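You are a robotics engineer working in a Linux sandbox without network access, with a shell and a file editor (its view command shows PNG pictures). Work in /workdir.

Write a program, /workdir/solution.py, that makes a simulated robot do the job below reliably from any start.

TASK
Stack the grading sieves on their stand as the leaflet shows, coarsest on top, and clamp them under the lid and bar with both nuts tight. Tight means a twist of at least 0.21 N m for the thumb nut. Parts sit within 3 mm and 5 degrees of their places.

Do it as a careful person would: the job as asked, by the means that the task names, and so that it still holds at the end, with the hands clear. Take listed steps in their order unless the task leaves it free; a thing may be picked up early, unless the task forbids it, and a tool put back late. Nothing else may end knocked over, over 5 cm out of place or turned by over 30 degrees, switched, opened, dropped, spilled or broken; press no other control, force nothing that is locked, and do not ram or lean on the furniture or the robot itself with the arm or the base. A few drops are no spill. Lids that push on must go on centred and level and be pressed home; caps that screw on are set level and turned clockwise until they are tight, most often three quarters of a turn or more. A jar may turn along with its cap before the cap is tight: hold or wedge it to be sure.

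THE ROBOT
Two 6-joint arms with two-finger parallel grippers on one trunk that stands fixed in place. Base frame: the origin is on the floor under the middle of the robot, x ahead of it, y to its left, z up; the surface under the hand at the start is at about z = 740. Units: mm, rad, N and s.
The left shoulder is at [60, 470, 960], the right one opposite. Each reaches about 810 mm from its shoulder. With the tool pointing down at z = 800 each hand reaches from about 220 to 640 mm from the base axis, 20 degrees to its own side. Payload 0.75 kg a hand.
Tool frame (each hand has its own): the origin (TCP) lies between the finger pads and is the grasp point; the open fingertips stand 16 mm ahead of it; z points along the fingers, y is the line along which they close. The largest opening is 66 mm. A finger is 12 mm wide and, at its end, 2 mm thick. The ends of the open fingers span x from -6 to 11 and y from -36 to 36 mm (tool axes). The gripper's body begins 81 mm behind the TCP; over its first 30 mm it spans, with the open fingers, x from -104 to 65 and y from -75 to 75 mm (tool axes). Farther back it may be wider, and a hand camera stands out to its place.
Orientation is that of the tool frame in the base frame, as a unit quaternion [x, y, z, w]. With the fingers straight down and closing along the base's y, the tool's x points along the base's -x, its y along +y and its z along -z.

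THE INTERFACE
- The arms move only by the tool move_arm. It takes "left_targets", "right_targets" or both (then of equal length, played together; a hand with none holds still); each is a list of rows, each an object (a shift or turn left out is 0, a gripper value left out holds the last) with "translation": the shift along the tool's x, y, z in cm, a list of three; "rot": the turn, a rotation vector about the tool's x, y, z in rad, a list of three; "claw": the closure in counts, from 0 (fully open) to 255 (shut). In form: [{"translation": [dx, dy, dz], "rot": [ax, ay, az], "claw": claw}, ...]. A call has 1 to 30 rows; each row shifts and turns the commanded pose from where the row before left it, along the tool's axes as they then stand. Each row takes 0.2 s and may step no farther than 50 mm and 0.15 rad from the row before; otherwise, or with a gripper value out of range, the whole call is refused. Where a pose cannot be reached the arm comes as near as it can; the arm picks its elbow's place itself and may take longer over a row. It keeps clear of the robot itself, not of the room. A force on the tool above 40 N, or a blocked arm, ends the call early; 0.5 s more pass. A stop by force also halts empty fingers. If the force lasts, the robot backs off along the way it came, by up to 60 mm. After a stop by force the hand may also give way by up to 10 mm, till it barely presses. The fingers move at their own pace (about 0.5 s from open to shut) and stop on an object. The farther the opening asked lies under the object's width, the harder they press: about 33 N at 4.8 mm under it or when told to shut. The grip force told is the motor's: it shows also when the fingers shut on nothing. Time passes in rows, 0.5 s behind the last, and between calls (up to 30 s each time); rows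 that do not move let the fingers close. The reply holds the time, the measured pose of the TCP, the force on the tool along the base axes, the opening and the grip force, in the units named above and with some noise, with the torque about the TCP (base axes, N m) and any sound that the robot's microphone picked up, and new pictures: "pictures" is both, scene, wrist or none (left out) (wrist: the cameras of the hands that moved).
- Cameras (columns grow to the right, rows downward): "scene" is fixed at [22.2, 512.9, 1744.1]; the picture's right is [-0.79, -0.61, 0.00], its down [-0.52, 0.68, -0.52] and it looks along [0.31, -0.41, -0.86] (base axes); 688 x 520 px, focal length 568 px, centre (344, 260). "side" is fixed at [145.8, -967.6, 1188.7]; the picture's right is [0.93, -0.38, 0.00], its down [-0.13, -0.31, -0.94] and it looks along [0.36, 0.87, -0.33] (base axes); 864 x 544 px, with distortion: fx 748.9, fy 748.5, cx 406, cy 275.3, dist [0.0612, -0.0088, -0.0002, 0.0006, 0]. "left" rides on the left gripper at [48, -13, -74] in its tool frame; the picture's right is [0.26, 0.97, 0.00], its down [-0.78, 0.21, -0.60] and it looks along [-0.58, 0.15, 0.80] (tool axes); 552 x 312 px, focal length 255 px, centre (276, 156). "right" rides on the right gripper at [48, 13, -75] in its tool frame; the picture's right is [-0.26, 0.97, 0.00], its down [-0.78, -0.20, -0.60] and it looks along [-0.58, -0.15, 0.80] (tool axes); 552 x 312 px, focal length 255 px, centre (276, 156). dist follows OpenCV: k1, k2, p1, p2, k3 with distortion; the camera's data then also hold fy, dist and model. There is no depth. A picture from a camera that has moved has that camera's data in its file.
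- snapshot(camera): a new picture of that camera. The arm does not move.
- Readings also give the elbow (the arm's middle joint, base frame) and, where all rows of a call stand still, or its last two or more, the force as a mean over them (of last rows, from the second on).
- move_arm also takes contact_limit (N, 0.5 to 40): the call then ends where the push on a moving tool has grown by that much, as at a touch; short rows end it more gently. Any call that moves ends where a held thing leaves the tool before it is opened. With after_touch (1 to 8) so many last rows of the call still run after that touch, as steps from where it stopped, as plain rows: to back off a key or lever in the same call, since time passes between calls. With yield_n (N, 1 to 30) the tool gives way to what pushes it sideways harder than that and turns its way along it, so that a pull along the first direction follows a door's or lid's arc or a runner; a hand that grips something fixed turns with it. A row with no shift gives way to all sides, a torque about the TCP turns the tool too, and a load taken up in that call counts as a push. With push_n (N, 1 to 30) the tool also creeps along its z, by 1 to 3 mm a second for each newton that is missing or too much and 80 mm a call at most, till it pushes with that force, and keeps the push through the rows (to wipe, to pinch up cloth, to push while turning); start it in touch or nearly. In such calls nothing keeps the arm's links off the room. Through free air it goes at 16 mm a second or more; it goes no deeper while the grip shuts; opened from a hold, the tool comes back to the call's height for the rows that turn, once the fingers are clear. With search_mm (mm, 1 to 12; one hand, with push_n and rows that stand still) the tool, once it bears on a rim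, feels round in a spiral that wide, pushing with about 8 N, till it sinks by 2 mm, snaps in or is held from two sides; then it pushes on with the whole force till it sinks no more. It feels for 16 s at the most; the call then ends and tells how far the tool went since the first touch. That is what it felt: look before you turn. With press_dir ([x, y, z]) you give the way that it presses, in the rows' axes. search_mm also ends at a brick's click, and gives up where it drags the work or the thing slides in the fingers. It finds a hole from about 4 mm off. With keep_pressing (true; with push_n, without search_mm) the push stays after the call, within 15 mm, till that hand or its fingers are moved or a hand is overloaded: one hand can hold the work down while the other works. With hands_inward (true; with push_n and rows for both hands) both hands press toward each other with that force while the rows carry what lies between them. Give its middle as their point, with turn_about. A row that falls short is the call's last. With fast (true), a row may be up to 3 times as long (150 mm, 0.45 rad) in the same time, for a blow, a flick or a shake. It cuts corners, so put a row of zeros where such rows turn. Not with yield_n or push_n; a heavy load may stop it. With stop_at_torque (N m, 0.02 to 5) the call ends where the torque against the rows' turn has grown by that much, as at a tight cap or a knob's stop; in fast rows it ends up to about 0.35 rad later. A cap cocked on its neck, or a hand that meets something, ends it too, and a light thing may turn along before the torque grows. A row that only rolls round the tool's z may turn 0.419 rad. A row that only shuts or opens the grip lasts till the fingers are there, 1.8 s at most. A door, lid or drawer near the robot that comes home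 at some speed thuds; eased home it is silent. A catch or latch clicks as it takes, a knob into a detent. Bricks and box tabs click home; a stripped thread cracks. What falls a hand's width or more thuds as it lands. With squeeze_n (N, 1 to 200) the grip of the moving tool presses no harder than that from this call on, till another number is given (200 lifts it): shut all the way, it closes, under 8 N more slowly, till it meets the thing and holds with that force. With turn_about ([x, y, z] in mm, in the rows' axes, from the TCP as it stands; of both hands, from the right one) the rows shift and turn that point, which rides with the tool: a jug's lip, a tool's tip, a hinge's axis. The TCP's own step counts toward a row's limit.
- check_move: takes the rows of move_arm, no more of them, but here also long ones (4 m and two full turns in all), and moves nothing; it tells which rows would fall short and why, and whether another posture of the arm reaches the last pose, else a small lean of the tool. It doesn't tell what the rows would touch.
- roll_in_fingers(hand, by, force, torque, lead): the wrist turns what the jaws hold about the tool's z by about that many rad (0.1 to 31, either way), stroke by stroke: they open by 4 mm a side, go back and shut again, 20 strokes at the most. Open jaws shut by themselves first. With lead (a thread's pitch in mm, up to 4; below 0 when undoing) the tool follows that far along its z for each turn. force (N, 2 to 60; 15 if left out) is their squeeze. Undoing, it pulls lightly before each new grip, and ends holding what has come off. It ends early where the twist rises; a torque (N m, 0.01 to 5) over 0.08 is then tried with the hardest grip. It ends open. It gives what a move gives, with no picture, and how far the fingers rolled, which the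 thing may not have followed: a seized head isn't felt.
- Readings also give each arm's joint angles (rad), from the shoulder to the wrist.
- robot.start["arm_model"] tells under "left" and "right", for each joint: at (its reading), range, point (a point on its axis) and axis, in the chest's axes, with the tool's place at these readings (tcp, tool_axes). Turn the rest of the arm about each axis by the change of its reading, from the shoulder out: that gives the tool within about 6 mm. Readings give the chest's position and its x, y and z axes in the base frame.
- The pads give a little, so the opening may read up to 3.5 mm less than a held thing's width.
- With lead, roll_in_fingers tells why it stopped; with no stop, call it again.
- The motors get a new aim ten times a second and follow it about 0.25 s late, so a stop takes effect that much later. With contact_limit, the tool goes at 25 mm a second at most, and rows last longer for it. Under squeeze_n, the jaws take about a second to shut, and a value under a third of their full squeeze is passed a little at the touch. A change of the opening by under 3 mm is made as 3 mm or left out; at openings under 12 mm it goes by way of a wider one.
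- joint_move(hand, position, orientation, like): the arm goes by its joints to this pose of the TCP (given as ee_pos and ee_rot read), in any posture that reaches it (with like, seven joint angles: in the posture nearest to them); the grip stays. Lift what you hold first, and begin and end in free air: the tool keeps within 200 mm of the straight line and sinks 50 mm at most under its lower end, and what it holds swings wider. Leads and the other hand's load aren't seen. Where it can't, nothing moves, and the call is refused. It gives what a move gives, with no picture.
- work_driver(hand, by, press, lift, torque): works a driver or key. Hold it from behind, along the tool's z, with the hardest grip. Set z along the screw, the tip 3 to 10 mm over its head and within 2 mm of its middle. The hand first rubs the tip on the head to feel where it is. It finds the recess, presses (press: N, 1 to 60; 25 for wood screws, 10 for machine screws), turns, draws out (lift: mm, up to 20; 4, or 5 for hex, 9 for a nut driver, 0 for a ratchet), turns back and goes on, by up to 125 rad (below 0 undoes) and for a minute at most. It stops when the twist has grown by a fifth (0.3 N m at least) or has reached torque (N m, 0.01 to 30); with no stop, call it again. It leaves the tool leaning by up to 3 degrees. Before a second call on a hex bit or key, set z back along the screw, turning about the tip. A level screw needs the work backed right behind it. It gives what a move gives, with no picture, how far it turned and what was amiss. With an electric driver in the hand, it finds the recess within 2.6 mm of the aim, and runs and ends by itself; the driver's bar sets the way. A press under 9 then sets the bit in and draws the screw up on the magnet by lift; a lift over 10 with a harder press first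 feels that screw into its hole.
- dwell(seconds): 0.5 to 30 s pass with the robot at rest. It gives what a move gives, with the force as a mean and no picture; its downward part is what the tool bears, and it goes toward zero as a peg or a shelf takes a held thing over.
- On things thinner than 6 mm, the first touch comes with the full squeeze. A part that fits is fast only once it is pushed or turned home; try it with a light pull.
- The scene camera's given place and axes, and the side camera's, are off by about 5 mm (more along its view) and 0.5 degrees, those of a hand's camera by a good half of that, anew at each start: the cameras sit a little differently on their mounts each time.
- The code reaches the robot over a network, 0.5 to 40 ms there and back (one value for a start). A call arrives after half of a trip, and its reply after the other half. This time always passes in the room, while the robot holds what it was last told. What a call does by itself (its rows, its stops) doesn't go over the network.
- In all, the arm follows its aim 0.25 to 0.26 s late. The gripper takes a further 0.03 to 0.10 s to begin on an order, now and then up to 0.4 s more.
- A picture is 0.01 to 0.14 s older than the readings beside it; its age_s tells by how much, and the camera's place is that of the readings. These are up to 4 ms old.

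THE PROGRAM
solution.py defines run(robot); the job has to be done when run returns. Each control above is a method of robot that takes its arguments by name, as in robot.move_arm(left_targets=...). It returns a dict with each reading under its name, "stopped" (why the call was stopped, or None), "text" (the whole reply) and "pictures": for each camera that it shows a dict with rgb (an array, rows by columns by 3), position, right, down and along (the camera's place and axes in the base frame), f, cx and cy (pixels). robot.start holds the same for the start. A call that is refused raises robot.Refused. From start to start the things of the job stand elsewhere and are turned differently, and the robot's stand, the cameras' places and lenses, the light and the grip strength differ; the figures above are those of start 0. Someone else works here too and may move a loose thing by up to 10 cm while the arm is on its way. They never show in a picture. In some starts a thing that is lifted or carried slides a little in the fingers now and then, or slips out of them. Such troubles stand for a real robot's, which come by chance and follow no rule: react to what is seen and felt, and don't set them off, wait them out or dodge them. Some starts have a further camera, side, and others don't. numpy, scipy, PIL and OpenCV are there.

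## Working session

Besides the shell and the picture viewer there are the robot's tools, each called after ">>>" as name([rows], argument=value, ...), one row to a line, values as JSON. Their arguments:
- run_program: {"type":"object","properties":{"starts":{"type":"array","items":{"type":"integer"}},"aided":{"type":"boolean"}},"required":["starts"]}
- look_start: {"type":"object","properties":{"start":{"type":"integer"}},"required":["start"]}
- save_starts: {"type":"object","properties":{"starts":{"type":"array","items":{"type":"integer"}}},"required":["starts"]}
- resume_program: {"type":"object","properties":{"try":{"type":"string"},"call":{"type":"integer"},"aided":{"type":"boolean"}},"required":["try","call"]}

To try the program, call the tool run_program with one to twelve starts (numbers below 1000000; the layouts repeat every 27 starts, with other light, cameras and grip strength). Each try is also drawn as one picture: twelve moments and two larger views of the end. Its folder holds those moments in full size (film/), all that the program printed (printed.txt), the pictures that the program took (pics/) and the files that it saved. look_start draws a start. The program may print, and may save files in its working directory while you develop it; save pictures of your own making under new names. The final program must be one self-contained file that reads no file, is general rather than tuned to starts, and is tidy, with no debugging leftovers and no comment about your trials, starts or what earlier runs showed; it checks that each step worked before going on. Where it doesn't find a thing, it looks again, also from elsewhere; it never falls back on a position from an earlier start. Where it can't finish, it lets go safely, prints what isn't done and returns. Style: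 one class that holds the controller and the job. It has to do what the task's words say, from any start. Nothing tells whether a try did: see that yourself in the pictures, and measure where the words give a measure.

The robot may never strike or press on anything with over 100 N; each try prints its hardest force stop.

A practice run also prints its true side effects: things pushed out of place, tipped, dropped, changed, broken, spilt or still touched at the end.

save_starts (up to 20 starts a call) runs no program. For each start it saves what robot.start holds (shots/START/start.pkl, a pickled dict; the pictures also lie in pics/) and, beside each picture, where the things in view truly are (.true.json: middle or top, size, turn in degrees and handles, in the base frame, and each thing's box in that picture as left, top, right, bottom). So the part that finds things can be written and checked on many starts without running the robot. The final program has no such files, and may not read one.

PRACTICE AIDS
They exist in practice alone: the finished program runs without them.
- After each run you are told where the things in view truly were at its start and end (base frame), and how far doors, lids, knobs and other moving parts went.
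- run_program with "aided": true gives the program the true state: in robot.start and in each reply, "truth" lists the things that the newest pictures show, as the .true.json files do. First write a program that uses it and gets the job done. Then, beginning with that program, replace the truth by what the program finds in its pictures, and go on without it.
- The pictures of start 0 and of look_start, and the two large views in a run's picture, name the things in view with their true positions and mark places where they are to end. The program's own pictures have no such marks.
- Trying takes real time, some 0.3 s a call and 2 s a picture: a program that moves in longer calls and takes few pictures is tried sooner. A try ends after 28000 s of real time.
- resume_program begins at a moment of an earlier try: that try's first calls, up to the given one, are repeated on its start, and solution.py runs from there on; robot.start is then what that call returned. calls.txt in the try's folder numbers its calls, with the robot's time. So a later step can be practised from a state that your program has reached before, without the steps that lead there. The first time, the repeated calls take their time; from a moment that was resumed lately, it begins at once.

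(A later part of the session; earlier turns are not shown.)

```bash
cd /workdir; cat src/a_kin.py src/b_shapes.py
```

```text
"""Stack the grading sieves on their stand and clamp them under the lid and bar.

Lengths are in mm, angles in rad, and places in the robot's base frame.
"""
from types import SimpleNamespace

import cv2
import numpy as np
from scipy import ndimage
from scipy.spatial.transform import Rotation

UP = np.array([0.0, 0.0, 1.0])
DEG = np.pi / 180

# The arms: six driven joints each, mirrored about the robot's middle.
DRIVEN = [0, 1, 3, 4, 5, 6]
UPPER_ARM = np.array([60.0, 0.0, 300.0])
FOREARM, HAND = 300.0, 199.7
LOWEST = np.array([-2.9, -1.7, 0.35, -2.9, -1.75, -2.95])
HIGHEST = np.array([2.9, 1.18, 2.9, 2.9, 2.12, 2.95])
PLAY = np.array([2, 14, 8, 4, 3, 4]) / 1000         # how far friction keeps each joint behind its aim
SAG = np.array([0, 21, 4, 1.5, 3, -2]) / 1000       # and how far the arm's weight does
STILL = {'rot': [0, 0, 0]}


def turn(axis, angle):
    """Rotation matrices about x, y or z (axis 0, 1 or 2) for one angle or many."""
    angle = np.asarray(angle, float)
    i, j = (axis + 1) % 3, (axis + 2) % 3
    matrix = np.zeros(angle.shape + (3, 3))
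    matrix[..., axis, axis] = 1
    matrix[..., i, i] = matrix[..., j, j] = np.cos(angle)
    matrix[..., j, i] = np.sin(angle)
    matrix[..., i, j] = -np.sin(angle)
    return matrix


def from_vector(vector):
    return Rotation.from_rotvec(vector).as_matrix()


def to_vector(matrix):
    return Rotation.from_matrix(matrix).as_rotvec()


def unit(vector):
    return vector / (np.linalg.norm(vector, axis=-1, keepdims=True) + 1e-12)


def heading(vector):
    return np.arctan2(vector[1], vector[0])


def level(angle):
    """The horizontal unit vector with this heading."""
    return np.array([np.cos(angle), np.sin(angle), 0.0])


def wrap(angle, period=2 * np.pi):
    return (angle + period / 2) % period - period / 2


def apart(a, b):
    """Horizontal distance."""
    return np.hypot(a[0] - b[0], a[1] - b[1])


def pointing(yaw, lean=0.0, bank=0.0):
    """Tool axes: fingers down, camera looking along yaw, fingertips swung that way by lean."""
    return turn(2, yaw) @ turn(1, -lean) @ turn(0, bank) @ np.diag([-1.0, 1.0, -1.0])


def links(arm, joints):
    """TCP, tool axes, and a point on and the direction of each joint's axis."""
    q = np.moveaxis(np.asarray(joints, float), -1, 0)
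    frames = [turn(2, arm.sign * q[0])]
    for axis, angle in ((1, q[1]), (1, q[2]), (2, arm.sign * q[3]), (1, q[4]), (2, arm.sign * q[5])):
        frames.append(frames[-1] @ turn(axis, angle))
    elbow = arm.shoulder + frames[1] @ UPPER_ARM
    wrist = elbow + FOREARM * frames[2][..., 2]
    pivots = [arm.shoulder, arm.shoulder, elbow, wrist, wrist, wrist]
    axes = [arm.sign * f[..., 2] if k in (0, 3, 5) else f[..., 1] for k, f in enumerate(frames)]
    return wrist + HAND * frames[5][..., 2], frames[5], pivots, axes


def forward(arm, joints):
    return links(arm, joints)[:2]


def jacobian(arm, joints, point):
    """How a point that rides with the tool shifts and turns with each joint."""
    _, _, pivots, axes = links(arm, joints)
    axes = np.array(axes)
    return np.hstack([np.cross(axes, point - np.array(pivots)), axes]).T


def inverse(arm, place, axes):
    """The elbow-up joint angles for a tool pose, or None where it is out of reach."""
    wrist = place - HAND * axes[:, 2] - arm.shoulder
    upper, crank = np.linalg.norm(UPPER_ARM), np.arctan2(UPPER_ARM[0], UPPER_ARM[2])
    cosine = (wrist @ wrist - upper ** 2 - FOREARM ** 2) / (2 * upper * FOREARM)
    if abs(cosine) >= 1:
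        return None
    bend, waist = np.arccos(cosine), heading(wrist)
    lift = np.arctan2(np.hypot(*wrist[:2]), wrist[2]) - np.arctan2(FOREARM * np.sin(bend), upper + FOREARM * cosine)
    rest = (turn(2, waist) @ turn(1, lift + bend)).T @ axes
    roll = wrap(np.arctan2(rest[1, 2], rest[0, 2]), np.pi)
    rest = turn(2, -roll) @ rest
    pitch, spin = np.arctan2(rest[0, 2], rest[2, 2]), np.arctan2(rest[1, 0], rest[1, 1])
    joints = np.array([arm.sign * waist, lift - crank, bend + crank, arm.sign * roll, pitch, arm.sign * spin])
    return joints if (joints > LOWEST).all() and (joints < HIGHEST).all() else None


def camera_pose(picture):
    u, _, v = np.linalg.svd(np.array([picture['right'], picture['down'], picture['along']]).T)
    return np.array(picture['position'], float), u @ v


def upright(direction):
    """The least turn that makes this direction point straight up."""
    axis = np.cross(direction, UP)
    return from_vector(unit(axis) * np.arctan2(np.linalg.norm(axis), direction[2]))


def tilt(axes):
    return np.arccos(np.clip(axes[2, 2], -1, 1))


# Colours as points in the plane of hue and saturation, after white balance.
PAINTS = {
    'table': (-0.165, 0.17), 'board': (0.30, 0.20), 'grey': (0.01, 0.01),
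    'purple': (-0.01, -0.48), 'blue': (-0.44, -0.41), 'green': (-0.28, 0.46),
    'yellow': (0.53, 0.58), 'orange': (0.71, 0.31), 'red': (0.80, 0.05),
}
LABELS = list(PAINTS)
TABLE_RGB = np.array([0.735, 1.0, 0.80])
SIEVES = ['purple', 'blue', 'green', 'yellow', 'orange', 'red']     # finest to coarsest

# The things, each measured from the middle of its foot.
TABLE, BOARD = 740.0, 748.0
RADIUS, BORE, RIM, LEDGE, SKIRT = 49.1, 46.2, 29.0, 9.7, 7.0
PITCH = RIM - SKIRT
BASE, POST, COLLAR, STUD = np.array([95.0, 65.0, 20.0]), 72.0, 201.0, 229.0
BAR, BAR_LIFT = np.array([88.0, 13.0, 10.0]), 7.0
LID_RADIUS, LID_TOP, KNOB_RADIUS, KNOB_TOP = 50.0, 8.0, 14.0, 25.0
NUT_RADIUS, NUT_TOP, NUT_HEAD = 15.0, 16.0, 10.0
MIDDLE = {'sieve': 18.0, 'pan': 18.0, 'lid': 8.0, 'bar': 8.0, 'nut': 10.0, 'stand': 20.0}
OPENING = {'sieve': 30.0, 'pan': 30.0, 'lid': 52.0, 'bar': 50.0, 'nut': 55.0}    # of the fingers, to take each
GRIPPED = {'sieve': 0.4, 'pan': 0.4, 'lid': 18.0, 'bar': 18.0, 'nut': 20.0}     # the least opening with each between them
STEP = {'pan': 20.0, 'sieve': PITCH, 'lid': 24.0, 'bar': KNOB_TOP, 'nut': 17.0}   # from its support's foot to each one's
DEPTH = {'pan': 4.0, 'sieve': SKIRT, 'lid': 5.0, 'bar': 28.0, 'nut': 11.0}        # how far each goes into or over it
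NUT_REACH = 545.0       # from a shoulder, with the hand upright over a stud
PIVOT = 61.0            # pulled by one post, the stand turns about a point this far beyond its middle
LEANS = (0, 10, -10, 20, -20, 30, -30, 42, -42)
# Postures for the first look round: bearing, reach, height, yaw, lean and bank.
SURVEY = [(15, 250, 1040, -30, -10, 0), (12, 420, 1040, -25, -10, 0), (30, 300, 1030, -20, -10, 15),
          (55, 330, 1030, 0, -10, 0), (55, 480, 1030, -80, 0, 15), (45, 480, 1040, 0, -5, -10),
          (35, 520, 1030, -150, 0, 0), (15, 480, 1030, -70, 0, 0), (8, 500, 1030, 90, 0, 0), (10, 330, 1030, 60, -10, -15)]

# The grid of the plan views of the table.
CELL = 3.0
GRID_X, GRID_Y = np.meshgrid(np.arange(150, 1000, CELL), np.arange(-800, 1000, CELL), indexing='ij')


def chroma(rgb):
    red, green, blue = np.moveaxis(rgb, -1, 0)
    return np.stack([red - (green + blue) / 2, 0.866 * (green - blue)], -1) / (rgb.max(-1, keepdims=True) + 2)


def likeness(rgb, test):
    """How much pixels look like the inner side of an edge of this sort."""
    if test in ('dark', 'light', 'shade'):
        return np.log((rgb.mean(-1) if test == 'shade' else rgb.min(-1)) + 10) * (-1 if test == 'dark' else 1)
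    colour = chroma(rgb)
    if test in SIEVES:
        paint = np.array(PAINTS[test])
        along, off = colour @ unit(paint), colour @ unit(paint[::-1] * [1, -1])
        pale = np.clip((along - 2.5 * abs(off)) / 0.2, 0, 1)
        return 0.6 * pale + 0.5 * np.maximum(1 - np.linalg.norm(colour - paint, axis=-1) / 0.5, 0)
    like = np.maximum(1 - np.linalg.norm(colour - PAINTS['grey'], axis=-1) / 0.22, 0)
    return 0.6 * like - np.log(rgb.max(-1) + 10) if test == 'black' else like


def sample(image, pixels):
    """An image's values at any array of (column, row) places."""
    flat = pixels.reshape(-1, 2).astype(np.float32)
    padded = np.resize(flat, (len(flat) // 1000 + 1, 1000, 2))
    values = cv2.remap(image, padded, None, cv2.INTER_LINEAR, borderMode=cv2.BORDER_REPLICATE)
    return values.reshape(-1, *image.shape[2:])[:len(flat)].reshape(pixels.shape[:-1] + image.shape[2:])


def circle(radius, height, middle=(0.0, 0.0), count=72):
    """An outline is an array of [point, tangent, way out of the surface] rows."""
    out = turn(2, np.arange(count) * 2 * np.pi / count)[..., 0]
    return np.stack([radius * out + [*middle, height], np.cross(UP, out), out], 1)


def lobes():
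    """The outline of a thumb nut's top."""
    angles = np.arange(64) * np.pi / 32
    points = (14.75 + 0.65 * np.cos(8 * angles))[:, None] * turn(2, angles)[..., 0] + NUT_TOP * UP
    along = unit(np.roll(points, -1, 0) - np.roll(points, 1, 0))
    return np.stack([points, along, np.cross(along, UP)], 1)


def line(start, end, out):
    start, end = np.array(start, float), np.array(end, float)
    count = max(3, int(np.linalg.norm(end - start) / 5))
    points = start + np.outer((np.arange(count) + 0.5) / count, end - start)
    return np.stack(np.broadcast_arrays(points, unit(end - start), np.array(out, float)), 1)


def faces(outline, eye):
    return np.einsum('ij,ij->i', outline[:, 2], eye - outline[:, 0]) > 0


def wall(top, drop, eye):
    """The silhouette of an upright wall: its foot where it faces the eye, else its top."""
    outline = top.copy()
    outline[faces(top, eye), 0, 2] -= drop
    return outline


def hollow(top, bottom, eye):
    """The silhouette of the inside of a round wall, less what its near side hides."""
    top, bottom, radius = top * [[1], [1], [-1]], bottom * [[1], [1], [-1]], np.hypot(*top[0, 0, :2])
    outline = np.where(faces(top, eye)[:, None, None], bottom, top)
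    points = outline[:, 0]
    at_rim = points + (eye - points) * ((top[0, 0, 2] - points[:, 2]) / (eye[2] - points[:, 2]))[:, None]
    return outline[np.hypot(*at_rim[:, :2].T) < radius + 0.01]


def rectangle(size):
    x, y, z = size
    return np.vstack([line((k * x, -y, z), (k * x, y, z), (k, 0, 0)) for k in (1, -1)]
                     + [line((-x, k * y, z), (x, k * y, z), (0, k, 0)) for k in (1, -1)])


def rod(middle, radius, low, high, eye):
    side = unit(np.cross(UP, eye - [*middle, 0]))
    return np.vstack([line(k * radius * side + [*middle, low], k * radius * side + [*middle, high], k * side)
                      for k in (1, -1)])


def outlines(part, eye):
    """The edges that a part shows to an eye in its own frame, each with the test that finds it."""
    if part.kind in ('sieve', 'pan'):
        inside = hollow(circle(BORE, RIM - 0.3), circle(BORE, LEDGE), eye)
        chamfer = circle(BORE, RIM - 1.3) * [[1], [1], [-1]]
        paint, near = part.name if part.kind == 'sieve' else 'light', inside[:, 0, 2] > LEDGE
        return [(paint, wall(circle(RADIUS, RIM), PITCH - 0.5, eye)), (paint, inside[near]), ('shade', inside[~near]),
                ('shade', chamfer[faces(chamfer, eye)])]
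    if part.kind == 'lid':
        return [('light', wall(circle(LID_RADIUS, LID_TOP), 2, eye)),
                ('dark', wall(circle(KNOB_RADIUS, KNOB_TOP, count=36), KNOB_TOP - LID_TOP, eye))]
    if part.kind == 'bar':
        return [('grey', wall(rectangle(BAR), BAR[2], eye))] + [
            ('dark', circle(4.2, BAR[2], (x, 0), 10)) for x in (POST, -POST)]
    if part.kind == 'nut':
        return [('black', wall(lobes(), NUT_HEAD, eye)), ('dark', circle(4.3, NUT_TOP, count=24))]
    return [('grey', wall(rectangle(BASE), BASE[2], eye)),
            ('dark', np.vstack([wall(circle(51.7, BASE[2] + 4), 4, eye), hollow(circle(47.3, BASE[2] + 4), circle(47.3, BASE[2]), eye)]))]


def stencil(kind, yaw):
    """Where a part's own colour lies in a plan view, and where the table shows around it."""
    reach = {'stand': 150, 'bar': 114, 'nut': 36}.get(kind, 78)
    x, y = np.mgrid[-reach:reach + 1:CELL, -reach:reach + 1:CELL]
    along, across = np.abs(x * np.cos(yaw) + y * np.sin(yaw)), np.abs(y * np.cos(yaw) - x * np.sin(yaw))
    if kind in ('stand', 'bar'):
        size = BASE if kind == 'stand' else BAR
        beyond = np.maximum(along - size[0], across - size[1])
    else:
        beyond = np.hypot(x, y) - (NUT_RADIUS if kind == 'nut' else RADIUS)
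    if kind == 'sieve':
        return abs(beyond + 1) < 2.5, (beyond < -25) | (abs(beyond - 22) < 5)
    return beyond < -3, abs(beyond - 13) < 5


def finger(width, side):
    """The corners of one finger in the tool frame."""
    corners = np.array([[-7, 0, 17], [7, 0, 17], [-7, 3, 17], [7, 3, 17], [-24, 0, -58], [24, 0, -58],
                        [-25, 24, -45], [25, 24, -45], [-25, 26, -68], [25, 26, -68]], float)
    return (corners + [0, width / 2, 0]) * [1, side, 1]


def hand_balls(arm, width):
    """Balls (x, y, z, radius) that fill the gripper, the first four of them its fingertips."""
    half = width / 2
    balls = [(0, k * (half + y), z, r) for y, z, r in ((1, 11, 5), (4, -2, 9), (7, -18, 13)) for k in (1, -1)]
    balls += [(j * x, k * (half + 11), z, 15) for x, z in ((8, -36), (11, -58)) for j in (1, -1) for k in (1, -1)]
    balls += [(x, y, -94, 19) for x in (13, -13) for y in (-60, -30, 0, 30, 60)]
    balls += [(-8, 0, -125, 30), (0, 0, -165, 32), (0, 0, -200, 35), (50, 13 * arm.sign, -85, 16)]
    return np.array(balls + [(-60, 0, -120, 23), (-85, 0, -112, 27), (-103, 0, -105, 25)], float)


def part_balls(part):
    """Balls that fill a part, in its own frame."""
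    if part.kind == 'nut':
        return np.array([[0, 0, 12, 15.0]])
    if part.kind == 'bar':
        return np.array([[x, 0, 9, 13] for x in np.linspace(-76, 76, 9)])
    radius = 8 if part.kind == 'lid' else 14
    return np.column_stack([circle(RADIUS - radius, radius, count=16)[:, 0], np.full(16, radius)])


def hull(part):
    """Points that enclose a part, in its own frame."""
    if part.kind == 'bar':
        return np.vstack([rectangle(BAR * [1, 1, k])[:, 0] for k in (0, 1)])
    rings = {'nut': ((8, 0), (NUT_RADIUS, NUT_TOP - NUT_HEAD), (NUT_RADIUS, NUT_TOP)),
             'lid': ((BORE, 0), (LID_RADIUS, LID_TOP), (KNOB_RADIUS, KNOB_TOP))}.get(
        part.kind, ((BORE, 0), (RADIUS, SKIRT), (RADIUS, RIM)))
    return np.vstack([circle(*ring)[:, 0] for ring in rings])


def towed(pivot, path, side):
    """The stand's places and yaws as one post is led along a path and the pivot trails it."""
    ways = []
    for post in path:
        ways.append(unit(post - pivot))
        pivot = post - (POST + PIVOT) * ways[-1]
    return path - POST * np.array(ways), heading(side * np.transpose(ways))


def prism(place, top, radius, size=(0, 0), yaw=0.0):
    """An upright obstacle: a rectangle of this half size, widened all round by the radius."""
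    return [place[0], place[1], top, radius, size[0], size[1], yaw]


def prism_gap(points, prisms):
    """The level distance from each point to each prism, below zero inside."""
    x, y, _, radius, half_x, half_y, yaw = np.asarray(prisms, float).reshape(-1, 7).T
    dx, dy = points[..., :1] - x, points[..., 1:2] - y
    along = abs(dx * np.cos(yaw) + dy * np.sin(yaw)) - half_x
    across = abs(dy * np.cos(yaw) - dx * np.sin(yaw)) - half_y
    return np.hypot(np.maximum(along, 0), np.maximum(across, 0)) + np.minimum(np.maximum(along, across), 0) - radius


def footprint(part):
    yaw = heading(part.axes[:, 0])
    if part.kind in ('stand', 'bar'):
        size = BASE if part.kind == 'stand' else BAR
        return prism(part.place, part.place[2] + size[2], 0, size, yaw)
    radius, height = (NUT_RADIUS, NUT_TOP) if part.kind == 'nut' else (RADIUS, RIM)
    return prism(part.place, part.place[2] + height + radius * np.sin(tilt(part.axes)), radius + 1)


def at_cells(image, points):
    """A plan view's values under these points."""
    rows = np.clip(np.rint((points[..., 0] - GRID_X[0, 0]) / CELL), 0, image.shape[0] - 1).astype(int)
    columns = np.clip(np.rint((points[..., 1] - GRID_Y[0, 0]) / CELL), 0, image.shape[1] - 1).astype(int)
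    return image[rows, columns]


def rectangles(mask, least_area):
    """The smallest rectangles round a mask's large patches, largest first, as prisms."""
    patches, count = ndimage.label(mask)
    areas = np.bincount(patches.ravel())[1:] * CELL ** 2
    found = []
    for index in np.argsort(-areas)[:(areas > least_area).sum()]:
        cells = patches == index + 1
        middle, size, angle = cv2.minAreaRect(np.float32([GRID_X[cells], GRID_Y[cells]]).T.copy())
        found.append(prism(middle, 0, 0, np.array(size) / 2 + CELL / 2, angle * DEG))
    return found
```

```bash
cd /workdir; cat src/c_motion.py
```

```text
class SieveStacker:
    """Sees the table, moves the arms and does the job. A step that fails raises RuntimeError."""

    def __init__(self, robot):
        self.robot, self.now = robot, robot.start
        self.arms = [self.new_arm('left', -1), self.new_arm('right', 1)]
        self.stand = self.new_part('stand', 'stand')
        self.layers = [self.new_part('pan', 'pan')] + [self.new_part('sieve', name) for name in SIEVES]
        self.layers += [self.new_part('lid', 'lid'), self.new_part('bar', 'bar')]
        self.nuts = [self.new_part('nut', name) for name in ('first nut', 'second nut')]
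        self.parts = self.layers + self.nuts
        self.held = None            # the part in a hand and its pose in that tool's frame
        self.room = None            # the table, the boards and what stands on them
        self.gains, self.sightings = {}, []

    def new_arm(self, name, sign):
        arm = SimpleNamespace(name=name, sign=sign, shoulder=np.array([60.0, -470.0 * sign, 960.0]),
                              error=np.zeros(12), sense=np.zeros(6), parked=False)
        arm.aim, arm.sent = self.reading(arm), self.read_pose(arm)
        tcp, tool = forward(arm, arm.aim)
        eye, axes = camera_pose(self.now['pictures'][name])
        arm.mount = tool.T @ (eye - tcp), tool.T @ axes
        return arm

    @staticmethod
    def new_part(kind, name):
        return SimpleNamespace(kind=kind, name=name, place=None, axes=np.eye(3), mark=None, seated=False, side=0)

    # ----- readings -----

    def reading(self, arm):
        return np.array(self.now[arm.name + '_joint angles'])[DRIVEN]

    def read_pose(self, arm):
        return np.array(self.now[arm.name + '_ee_pos']), Rotation.from_quat(self.now[arm.name + '_ee_rot']).as_matrix()

    def opening(self, arm):
        return self.now[arm.name + '_width']

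    def joints(self, arm):
        """The joint angles with their zero errors taken out."""
        return self.reading(arm) + arm.error[:6]

    def pose(self, arm):
        return forward(arm, self.joints(arm))

    # ----- moving -----

    def send(self, arm, rows, **options):
        """Play rows on one arm; False if they were cut short."""
        for first in range(0, len(rows), 30):
            self.now = self.robot.move_arm(**{arm.name + '_targets': rows[first:first + 30]}, **options)
            if self.now['stopped']:
                arm.aim, arm.sent, arm.sense = self.reading(arm), self.read_pose(arm), np.zeros(6)
                if self.held and 'left the tool' in self.now['stopped']:
                    self.held.part.place, name, self.held = None, self.held.part.name, None
                    raise RuntimeError(f'the {name} slipped out of the fingers')
                return False
        return True

    def drive(self, arm, aims, step=40.0, **options):
        """Command a run of joint angles, as rows no longer than step."""
        rows = []
        for aim in aims:
            places, axes = forward(arm, np.linspace(arm.aim, aim, 13))
            shift = np.linalg.norm(np.diff(places, axis=0), axis=1).max()
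            swing = np.linalg.norm(to_vector(axes[:-1].transpose(0, 2, 1) @ axes[1:]), axis=1).max()
            count = int(12 * max(shift / step, swing / 0.135)) + 1
            for place, tool in zip(*forward(arm, np.linspace(arm.aim, aim, count + 1)[1:])):
                rows.append({'translation': list(arm.sent[1].T @ (place - arm.sent[0]) / 10),
                             'rot': list(to_vector(arm.sent[1].T @ tool))})
                arm.sent = place, tool
            arm.aim = aim
        return self.send(arm, rows, **options)

    @staticmethod
    def load(arm, joints):
        """How much each joint's sag and friction grow with the arm's reach."""
        return np.array([1, apart(links(arm, joints)[2][3], arm.shoulder) / 500, 1, 1, 1, 1])

    def move(self, arm, path, step=40.0, **options):
        """Go through true joint angles, aiming each joint ahead by its sag and friction."""
        aims, last = [], self.joints(arm)
        for joints in path:
            sense = np.where(abs(joints - last) > 0.003, np.sign(joints - last), arm.sense)
            if (sense != arm.sense).any():
                aims.append(last - arm.error[:6] + (sense * PLAY - SAG) * self.load(arm, last))
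            aims.append(joints - arm.error[:6] + (sense * PLAY - SAG) * self.load(arm, joints))
            arm.sense, last = sense, joints
        arm.parked = False
        return self.drive(arm, aims, step, **options)

    def slide(self, arm, place, axes, step=15.0, **options):
        """Go to a pose in a straight line."""
        start, tool = self.pose(arm)
        swing = to_vector(axes @ tool.T)
        shares = np.linspace(0, 1, int(np.linalg.norm(place - start) / 30) + 2)[1:]
        path = [inverse(arm, start + share * (place - start), from_vector(share * swing) @ tool) for share in shares]
        if any(joints is None for joints in path):
            raise RuntimeError(f'the {arm.name} arm cannot reach that far')
        return self.move(arm, path, step, **options)

    def nudge(self, arm, change, **options):
        """Turn joints by small angles, taking up the play of those that reverse."""
        sense = np.where(change != 0, np.sign(change), arm.sense)
        play = 0.7 * (sense - arm.sense) * PLAY * self.load(arm, arm.aim)
        arm.sense = sense
        return self.drive(arm, [arm.aim + change + play], 15.0, **options)

    def settle(self, arm, place, axes, across=1.0, height=2.0, point=np.zeros(3), tries=8):
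        """Bring a point of the tool to its place within these limits, moving as few of the sticky joints as will do."""
        weights = np.array([1 / across, 1 / across, 1 / height, 50, 50, 50])
        for _ in range(tries):
            tcp, tool = self.pose(arm)
            miss = np.r_[place + axes @ point - tcp - tool @ point, to_vector(axes @ tool.T)] * weights
            if np.hypot(*miss[:2]) < 1 and abs(miss[2]) < 1 and abs(miss[3:]).max() < 1.4:
                return True
            rows = jacobian(arm, self.joints(arm), tcp + tool @ point) * weights[:, None]
            choices = []
            for choice in range(1, 64):
                used = rows * (choice >> np.arange(6) & 1)
                change = np.linalg.solve(used.T @ used + np.eye(6), used.T @ miss)
                jitter = used * np.array([2, 3, 3, 3, 3, 2]) / 1000
                choices.append((((used @ change - miss) ** 2).sum() + (jitter ** 2).sum(), change))
            if not self.nudge(arm, min(choices, key=lambda choice: choice[0])[1]):
                break
        return False

    def set_fingers(self, arm, width):
        """Open the fingers to about this width, or shut them; gives the opening that results."""
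        self.send(arm, [{'claw': int(np.clip(255 * (1 - width / 66), 0, 255))}, STILL])
        return self.opening(arm)

    def look(self, arm):
        self.send(arm, [STILL], pictures='wrist')
        return self.develop(self.now, arm.name)

    def overlook(self):
        return self.develop(self.robot.snapshot(camera='scene'), 'scene')

    @staticmethod
    def posture(arm, bearing, reach, height, yaw=0, lean=0, bank=0):
        """Joint angles for a pose told from the shoulder, its angles in degrees toward the robot's middle."""
        place = arm.shoulder * [1, 1, 0] + reach * level(arm.sign * bearing * DEG) + height * UP
        return inverse(arm, place, pointing(arm.sign * (bearing + yaw) * DEG, lean * DEG, arm.sign * bank * DEG))

    def park(self, arm):
        if not arm.parked:
            self.travel(arm, self.posture(arm, 15, 250, 1040))
            arm.parked = True

    def take_turn(self, arm):
        """Get the other arm out of the way, and make sure of this one's commanded pose while it is in free air."""
        for other in self.arms:
            if other is not arm:
                self.park(other)
        if arm.parked:
            self.now = self.robot.joint_move(hand=arm.name, position=list(arm.sent[0]), like=list(np.insert(arm.aim, 2, 0)),
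                                             orientation=list(Rotation.from_matrix(arm.sent[1]).as_quat()))
            arm.parked = False
```

```bash
cd /workdir; cat src/d_vision.py
```

```text
    # ----- pictures -----

    def develop(self, reply, camera):
        """Turn a camera's picture into a view: balanced colours, colour labels and the fingers' mask."""
        picture = reply['pictures'][camera]
        rgb = cv2.GaussianBlur(picture['rgb'].astype(np.float32), (0, 0), 0.6)
        rgb *= self.white_balance(camera, rgb)
        view = SimpleNamespace(rgb=rgb, chroma=chroma(rgb), focal=picture['f'], arm=None,
                               centre=np.array([picture['cx'], picture['cy']]) - 0.5,
                               free=np.pad(np.ones(np.array(rgb.shape[:2]) - 6, np.uint8), 3))
        smooth = cv2.GaussianBlur(view.chroma, (0, 0), 0.5)
        view.label = np.linalg.norm(smooth[..., None, :] - np.float32(list(PAINTS.values())), axis=-1).argmin(-1)
        view.eye, view.axes = camera_pose(picture)
        for arm in self.arms:
            if arm.name == camera:
                view.arm, view.joints, view.width = arm, self.reading(arm), self.opening(arm)
                self.aim_view(view)
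                self.mask_fingers(view)
        return view

    def white_balance(self, camera, rgb):
        """The gains that give the table top its known colour, kept as a running median for each camera."""
        pixels = rgb[::3, ::3].reshape(-1, 3)
        pixels = pixels[(pixels[:, 1] > 45) & (pixels[:, 1] < 230)]
        ratios = pixels / pixels[:, 1:2]
        ratios = ratios[(ratios[:, 0] < 0.87) & (ratios[:, 2] < 0.93)]
        mode, near = TABLE_RGB, []
        for reach in (0.14, 0.1, 0.06, 0.06):
            near = ratios[np.linalg.norm(ratios - mode, axis=1) < reach]
            mode = np.median(near, 0) if len(near) else mode
        gains = self.gains.setdefault(camera, [])
        if len(near) > 300:
            gains.append(TABLE_RGB / mode)
        return np.float32(np.median(gains, 0) if gains else np.ones(3))

    def aim_view(self, view):
        """Place a hand's view by the present calibration."""
        arm = view.arm
        view.tcp, view.tool = forward(arm, view.joints + arm.error[:6])
        view.eye = view.tcp + view.tool @ (arm.mount[0] + arm.error[6:9])
        view.axes = view.tool @ from_vector(arm.error[9:]) @ arm.mount[1]

    def mask_fingers(self, view):
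        covered = np.zeros_like(view.free)
        for side in (1, -1):
            corners = finger(view.width, side)
            points = (corners[:, None] + np.linspace(0, 1, 25)[:, None, None, None] * (corners - corners[:, None]))
            pixels, depth = self.project(view, view.tcp + points.reshape(-1, 3) @ view.tool.T)
            cv2.fillConvexPoly(covered, cv2.convexHull(np.int32(pixels[depth > 8])), 1)
        dark = (view.label == LABELS.index('grey')) | (view.rgb.max(-1) < 45)
        view.free &= 1 - cv2.dilate(cv2.dilate(covered, np.ones((15, 15))) & dark | cv2.erode(covered, np.ones((15, 15))),
                                    np.ones((5, 5)))

    @staticmethod
    def project(view, points):
        seen = (points - view.eye) @ view.axes
        return seen[..., :2] / np.maximum(seen[..., 2:], 1) * view.focal + view.centre, seen[..., 2]

    def visible(self, view, points):
        pixels, depth = self.project(view, points)
        return (depth > 20) & (sample(view.free, np.clip(pixels, -5, 5000)) > 0)

    # ----- finding things in plan views -----

    def plan_view(self, views, height, paints):
        """The share of each group of paints at each cell of a level plane, and how well the cell was seen."""
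        points = np.dstack([GRID_X, GRID_Y, np.full(GRID_X.shape, height)]).astype(np.float32)
        shares, seen = np.zeros((len(paints),) + GRID_X.shape, np.float32), np.zeros(GRID_X.shape, np.float32)
        for view in views:
            pixels, depth = self.project(view, points)
            pixels = np.clip(pixels, -5, 5000).astype(np.float32)
            label = cv2.remap(np.uint8(view.label + 1) * view.free, pixels, None, cv2.INTER_NEAREST)
            steep = (view.eye[2] - height) / np.linalg.norm(points - view.eye, axis=-1)
            weight = np.where((label > 0) & (depth > 20) & (steep > 0.45), steep ** 6, 0)
            seen += weight
            for share, group in zip(shares, paints):
                share += weight * np.isin(label, [LABELS.index(paint) + 1 for paint in group])
        return shares / np.maximum(seen, 1e-6), seen

    def candidates(self, part, views, near=None, reach=130):
        """The likeliest poses of a part that lies on the table, best first."""
        paint = part.name if part.kind == 'sieve' else 'grey'
        height = (TABLE + BOARD) / 2 + (MIDDLE[part.kind] if part.kind != 'bar' else 18)
        (own, bare), seen = self.plan_view(views, height, [[paint], ['table', 'board']])
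        seen = np.float32(seen > 0)
        if part.kind == 'sieve':
            own, bare = cv2.dilate(own, np.ones((3, 3))) * seen, (1 - own) * seen
        yaws = np.arange(0, 180, 6) * DEG if part.kind in ('stand', 'bar') else [0.0]
        scores = []
        for yaw in yaws:
            score = 1
            for image, kernel in zip((own, bare), stencil(part.kind, yaw)):
                kernel = np.float32(kernel / kernel.sum())
                score = score * cv2.filter2D(image, -1, kernel) / (0.7 * cv2.filter2D(seen, -1, kernel) + 0.3)
            scores.append(score)
        best, which = np.max(scores, 0), np.argmax(scores, 0)
        if near is not None:
            best[np.hypot(GRID_X - near[0], GRID_Y - near[1]) > reach] = 0
        found = []
        while len(found) < 5 and best.max() > 0.3:
            cell = np.unravel_index(best.argmax(), best.shape)
            place = np.array([GRID_X[cell], GRID_Y[cell], 0.0])
            place[2] = self.surface(place) + (BAR_LIFT if part.kind == 'bar' else 0)
            found.append(SimpleNamespace(place=place, axes=turn(2, yaws[which[cell]]), score=float(best[cell])))
            best[np.hypot(GRID_X - place[0], GRID_Y - place[1]) < (25 if part.kind == 'nut' else 70)] = 0
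        return found

    # ----- fitting outlines -----

    def edges(self, view, part, place, axes, window):
        """Edges across the part's outline within so many pixels: how good, how far off, and how a move shifts them."""
        steps = np.arange(-window - 2, window + 2.1, 0.5)
        scores, misses, rows, total = [], [], [], 0
        for test, outline in outlines(part, axes.T @ (view.eye - place)):
            total += len(outline)
            outline = outline @ axes.T
            outline = outline[self.visible(view, place + outline[:, 0])] if len(outline) else outline
            if not len(outline):
                continue
            points = place + outline[:, 0]
            pixels, depth = self.project(view, points)
            along = self.project(view, points + (0.4 if part.kind == 'nut' else 1.0) * outline[:, 1])[0] - pixels
            normals = unit(along[:, ::-1] * [1, -1])
            normals *= np.sign(((self.project(view, points + 0.1 * outline[:, 2])[0] - pixels) * normals).sum(1))[:, None]
            across = pixels[:, None] + steps[:, None] * normals[:, None]
            rgb = np.median([sample(view.rgb, across + k * along[:, None]) for k in (-1.8, -0.9, 0, 0.9, 1.8)], 0)
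            change = np.linalg.norm(rgb[:, 2:] - rgb[:, :-2], axis=2)
            before, peak, after = change[:, 2:-4], change[:, 3:-3], change[:, 4:-2]
            like = likeness(rgb, test)
            drop = like[:, :-8] - like[:, 8:]
            found = (peak >= before) & (peak >= after) & (drop > 0.1) & (sample(view.free, across)[:, 4:-4] > 0)
            scores.append(found * np.sqrt(peak) * np.minimum(drop, 0.8))
            misses.append(steps[4:-4] + 0.25 * (before - after) / np.minimum(before - 2 * peak + after, -1e-6))
            lever = np.column_stack([normals * view.focal, -((pixels - view.centre) * normals).sum(1)])
            lever = lever / depth[:, None] @ view.axes.T
            rows.append(np.hstack([lever, np.cross(outline[:, 0] - MIDDLE[part.kind] * axes[:, 2], lever)]))
        if sum(map(len, rows)) < 12:
            return None
        return SimpleNamespace(score=np.vstack(scores), miss=np.vstack(misses), rows=np.vstack(rows), steps=steps[4:-4], total=total)

    @staticmethod
    def likeliest_move(edges, spread):
        """The move of a part, out of many tried, that lays most of its outline on edges."""
        random = np.random.default_rng(0)
        score = edges.score / (0.6 * edges.score.max(1, keepdims=True) + 0.6)
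        moves, scatter = np.zeros((1, 6)), 1.3
        for blur in np.geomspace(max(edges.steps[-1] / 6, 1.2), 0.8, 4):
            moves = moves[random.integers(len(moves), size=1500)] + scatter * random.normal(size=(1500, 6))
            field = (score[:, None] * np.exp(-0.5 * ((edges.steps[:, None] - edges.steps) / blur) ** 2)).max(2)
            index = np.rint(2 * (edges.rows @ spread @ moves.T - edges.steps[0])).astype(int) + 1
            value = np.take_along_axis(np.pad(field, ((0, 0), (1, 1))), index.clip(0, len(edges.steps) + 1), 1).sum(0)
            moves, scatter = moves[np.argsort(0.4 * (moves ** 2).sum(1) - value)[:25]], scatter * 0.42
        return spread @ moves[0]

    def fit(self, view, part, guess, spread):
        """Fit a part's outline to a view. spread: the shifts and turns from the guess that are still likely."""
        spread, offset = np.diag(spread) if np.ndim(spread) == 1 else spread, MIDDLE[part.kind] * UP
        prior = np.linalg.inv(spread @ spread.T)
        middle, axes, moved = guess.place + guess.axes @ offset, guess.axes, np.zeros(6)
        widest = np.clip(3 * abs(spread[:3]).max() * view.focal / np.linalg.norm(middle - view.eye), 5, 32)
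        for stage, window in enumerate((widest, widest / 2 + 2, 3.0, 2.5)):
            edges = self.edges(view, part, middle - axes @ offset, axes, window)
            if edges is None or edges.score.any(1).sum() < 12:
                return None
            if stage < 2:
                step = self.likeliest_move(edges, spread / (1 + stage))
            else:
                found = edges.score.any(1)
                pick = (edges.score * np.exp(-0.5 * (edges.steps / window) ** 2))[found].argmax(1)
                miss, rows = edges.miss[found, pick], edges.rows[found]
                step, scale = np.zeros(6), window * 0.3
                for _ in range(6):
                    weight = 1 / (1 + ((miss - rows @ step) / scale) ** 2) ** 2 / scale ** 2
                    information = rows.T @ (rows * weight[:, None]) + prior
                    step = np.linalg.solve(information, rows.T @ (weight * miss) - prior @ moved)
            middle, axes, moved = middle + step[:3], from_vector(step[3:]) @ axes, moved + step
        good = (abs(miss - rows @ step) < 1.0).sum()
        return SimpleNamespace(place=middle - axes @ offset, axes=axes, middle=middle, doubt=np.linalg.inv(information),
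                               match=good / len(found), share=good / edges.total, view=view)

    # ----- calibration -----

    def remember(self, part, fit):
        """Keep where a hand's camera saw a resting part, as evidence for the calibration."""
        view = fit.view
        ray = view.axes.T @ (fit.middle - view.eye)
        doubt = view.axes.T @ fit.doubt[:3, :3] @ view.axes * 2 + np.outer(ray, ray) * 0.008 ** 2
        doubt += np.eye(3) * (0.5 ** 2 + ray @ ray * 0.002 ** 2)
        self.sightings.append(SimpleNamespace(view=SimpleNamespace(arm=view.arm, joints=view.joints), ray=ray,
                                              whiten=np.linalg.cholesky(np.linalg.inv(doubt)).T, mark=part.mark))

    def calibrate(self):
        """Find the joints' zero errors and the cameras' seats that make all the sightings agree."""
        marks = list({id(s.mark): s.mark for s in self.sightings}.values())
        column = {id(mark): 24 + 3 * k for k, mark in enumerate(marks)}
        spread = np.tile(np.r_[np.array([1.5, 1.5, 2, 3, 3, 3]) * DEG, [2.0] * 3, [0.3 * DEG] * 3], 2)
        for softness in (30, 10, 4, 2.5, 2.5):
            size = 24 + 3 * len(marks)
            normal, right = np.zeros((size, size)), np.zeros(size)
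            normal[:24, :24] = np.diag(spread ** -2)
            right[:24] = -np.concatenate([arm.error for arm in self.arms]) * spread ** -2
            for mark in marks:
                k = column[id(mark)]
                sure = np.array([100.0, 100.0, mark.doubt]) ** -2
                sure[2] /= 1 + ((mark.height - mark.point[2]) / mark.doubt / softness) ** 2
                normal[k:k + 3, k:k + 3] += np.diag(sure)
                right[k + 2] += sure[2] * (mark.height - mark.point[2])
            for sighting in self.sightings:
                view, arm, point = sighting.view, sighting.view.arm, sighting.mark.point
                self.aim_view(view)
                whiten = sighting.whiten @ view.axes.T
                miss = whiten @ (point - view.eye - view.axes @ sighting.ray)
                rows = whiten @ np.hstack([jacobian(arm, view.joints + arm.error[:6], point)[:3], view.tool,
                                           np.cross(view.tool.T, point - view.eye).T, -np.eye(3)])
                weight = 1 / (1 + miss @ miss / softness ** 2)
                index = np.r_[12 * self.arms.index(arm) + np.arange(12), column[id(sighting.mark)] + np.arange(3)]
                normal[np.ix_(index, index)] += weight * rows.T @ rows
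                right[index] += weight * rows.T @ miss
                sighting.miss = np.linalg.norm(miss)
            step = np.linalg.solve(normal, right)
            for k, arm in enumerate(self.arms):
                arm.error = arm.error + step[12 * k:12 * k + 12]
            for mark in marks:
                mark.point = mark.point + step[column[id(mark)]:][:3]
        self.doubt = np.sqrt(np.diag(np.linalg.inv(normal))[:24])

    # ----- knowing where things are -----

    def sight(self, view, part, guess, spread=(5, 5, 4, 0.08, 0.08, 0.06), least=0.3):
        """A fit that is good enough to trust, with at least this share of the outline seen, or None."""
        spins = turn(2, np.array([0, 15, 30] if part.kind == 'nut' else [0]) * DEG)
        fits = [self.fit(view, part, SimpleNamespace(place=guess.place, axes=guess.axes @ spin), spread) for spin in spins]
        fit = max(filter(None, fits), key=lambda fit: fit.share, default=None)
        if fit is None or fit.match < 0.4 or fit.share < least:
            return None
        if part.kind != 'bar' and part.kind != 'stand':
            fit.axes = from_vector(np.cross(guess.axes[:, 2], fit.axes[:, 2])) @ guess.axes
        if part.kind in ('pan', 'lid') and least >= 0.3:
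            knob, disc = (np.median(sample(view.rgb, self.project(view, fit.place + ring[:, 0] @ fit.axes.T)[0]))
                          for ring in (circle(8, KNOB_TOP - 3), circle(32, LID_TOP)))
            if (knob < 0.55 * disc) != (part.kind == 'lid'):
                return None
        return fit

    def sight_lying(self, view, part, guess, least=0.2):
        """A fit of a part on the table: lying flat, unless it clearly does not."""
        place = guess.place * [1, 1, 0] + (self.surface(guess.place) + (BAR_LIFT if part.kind == 'bar' else 0)) * UP
        flat = SimpleNamespace(place=place, axes=upright(guess.axes[:, 2]) @ guess.axes)
        fits = [self.sight(view, part, flat, (5, 5, 2, 0.004, 0.004, 0.1), least=least),
                self.sight(view, part, guess, (5, 5, 4, 0.15, 0.15, 0.1), least=least)]
        return max(filter(None, fits), key=lambda fit: fit.share * (1.12 if fit is fits[0] else 1), default=None)

    def locate(self, part, views, near=None):
        """Search the views for a part that lies on the table; True if it was found."""
        best, most = [], 0.0
        for guess in self.candidates(part, views, near):
            others = [footprint(other) for other in self.things() if other is not part]
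            if part.kind == 'nut' and prism_gap(guess.place, others).min(initial=99) < 4:
                continue
            spread = (6, 6, 4, 0.1, 0.1, 0.08) if part.kind != 'stand' else (6, 6, 2, 0.01, 0.01, 0.08)
            fits = [fit for fit in (self.sight(view, part, guess, spread) for view in views) if fit]
            evidence = guess.score * max((fit.share * fit.match for fit in fits), default=0)
            if evidence > most:
                best, most = fits, evidence
        if best:
            self.accept(part, best, anew=True)
        return bool(best)

    def accept(self, part, fits, anew=False):
        """Take a part's pose from its surest fit, and let the hands' fits count toward the calibration."""
        fit = min(fits, key=lambda fit: np.trace(fit.doubt[:3, :3]) + (0 if fit.view.arm else 100))
        if anew or part.mark is None or apart(fit.middle, part.mark.point) > 8:
            part.mark = SimpleNamespace(point=fit.middle, height=fit.middle[2], doubt=50.0)
        part.place, part.axes = fit.place, fit.axes
        self.rest_mark(part)
        for fit in fits:
            if fit.view.arm:
                self.remember(part, fit)

    def rest_mark(self, part):
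        """Tell the calibration how high a part must lie, where that is known."""
        reach = {'nut': NUT_RADIUS, 'bar': 0, 'stand': 0}.get(part.kind, RADIUS - 3)
        low, high = self.surface(part.place, -0.3 * reach), self.surface(part.place, reach)
        rest = (low + high) / 2 + (BAR_LIFT if part.kind == 'bar' else 0)
        if abs(part.place[2] - rest) < 12:
            part.mark.height = rest + MIDDLE[part.kind]
            part.mark.doubt = 1.0 if low == high and self.room else 4.0

    def sweep(self, arm):
        """Views of the table from all over an arm's side."""
        self.take_turn(arm)
        views = []
        for pose in SURVEY:
            self.travel(arm, self.posture(arm, *pose))
            views.append(self.look(arm))
        return views

    def survey(self):
        """Calibrate the arms on the sieves, then find everything and map the room."""
        for arm in self.arms:
            place, axes = self.pose(arm)
            self.move(arm, [inverse(arm, place + max(1035 - place[2], 0) * UP, axes), self.posture(arm, 15, 250, 1040)])
            arm.parked = True
        views = [view for arm in self.arms for view in self.sweep(arm)]
        self.understand(views, [self.overlook()])

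    def understand(self, views, fixed):
        for part in self.layers[1:7]:
            fits = [self.sight(view, part, guess, (8, 8, 12, 0.08, 0.08, 0.01)) for view in views
                    if (view.label == LABELS.index(part.name)).sum() > 150 for guess in self.candidates(part, [view])[:1]]
            fits = [fit for fit in fits if fit]
            if fits:
                point = np.median([fit.middle for fit in fits], 0)
                part.mark = SimpleNamespace(point=point, height=BOARD - 1 + MIDDLE['sieve'], doubt=3.0)
                for fit in fits:
                    self.remember(part, fit)
        for _ in range(2):
            self.calibrate()
            self.sightings = []
            for view in views:
                self.aim_view(view)
            for part in [self.stand] + self.parts:
                part.place = None
            for part in [self.stand] + self.parts:
                self.locate(part, views) or self.locate(part, fixed)
            self.map_room(views + fixed)
        self.calibrate()
        for part in self.things():
            part.place = part.mark.point - MIDDLE[part.kind] * part.axes[:, 2]
```

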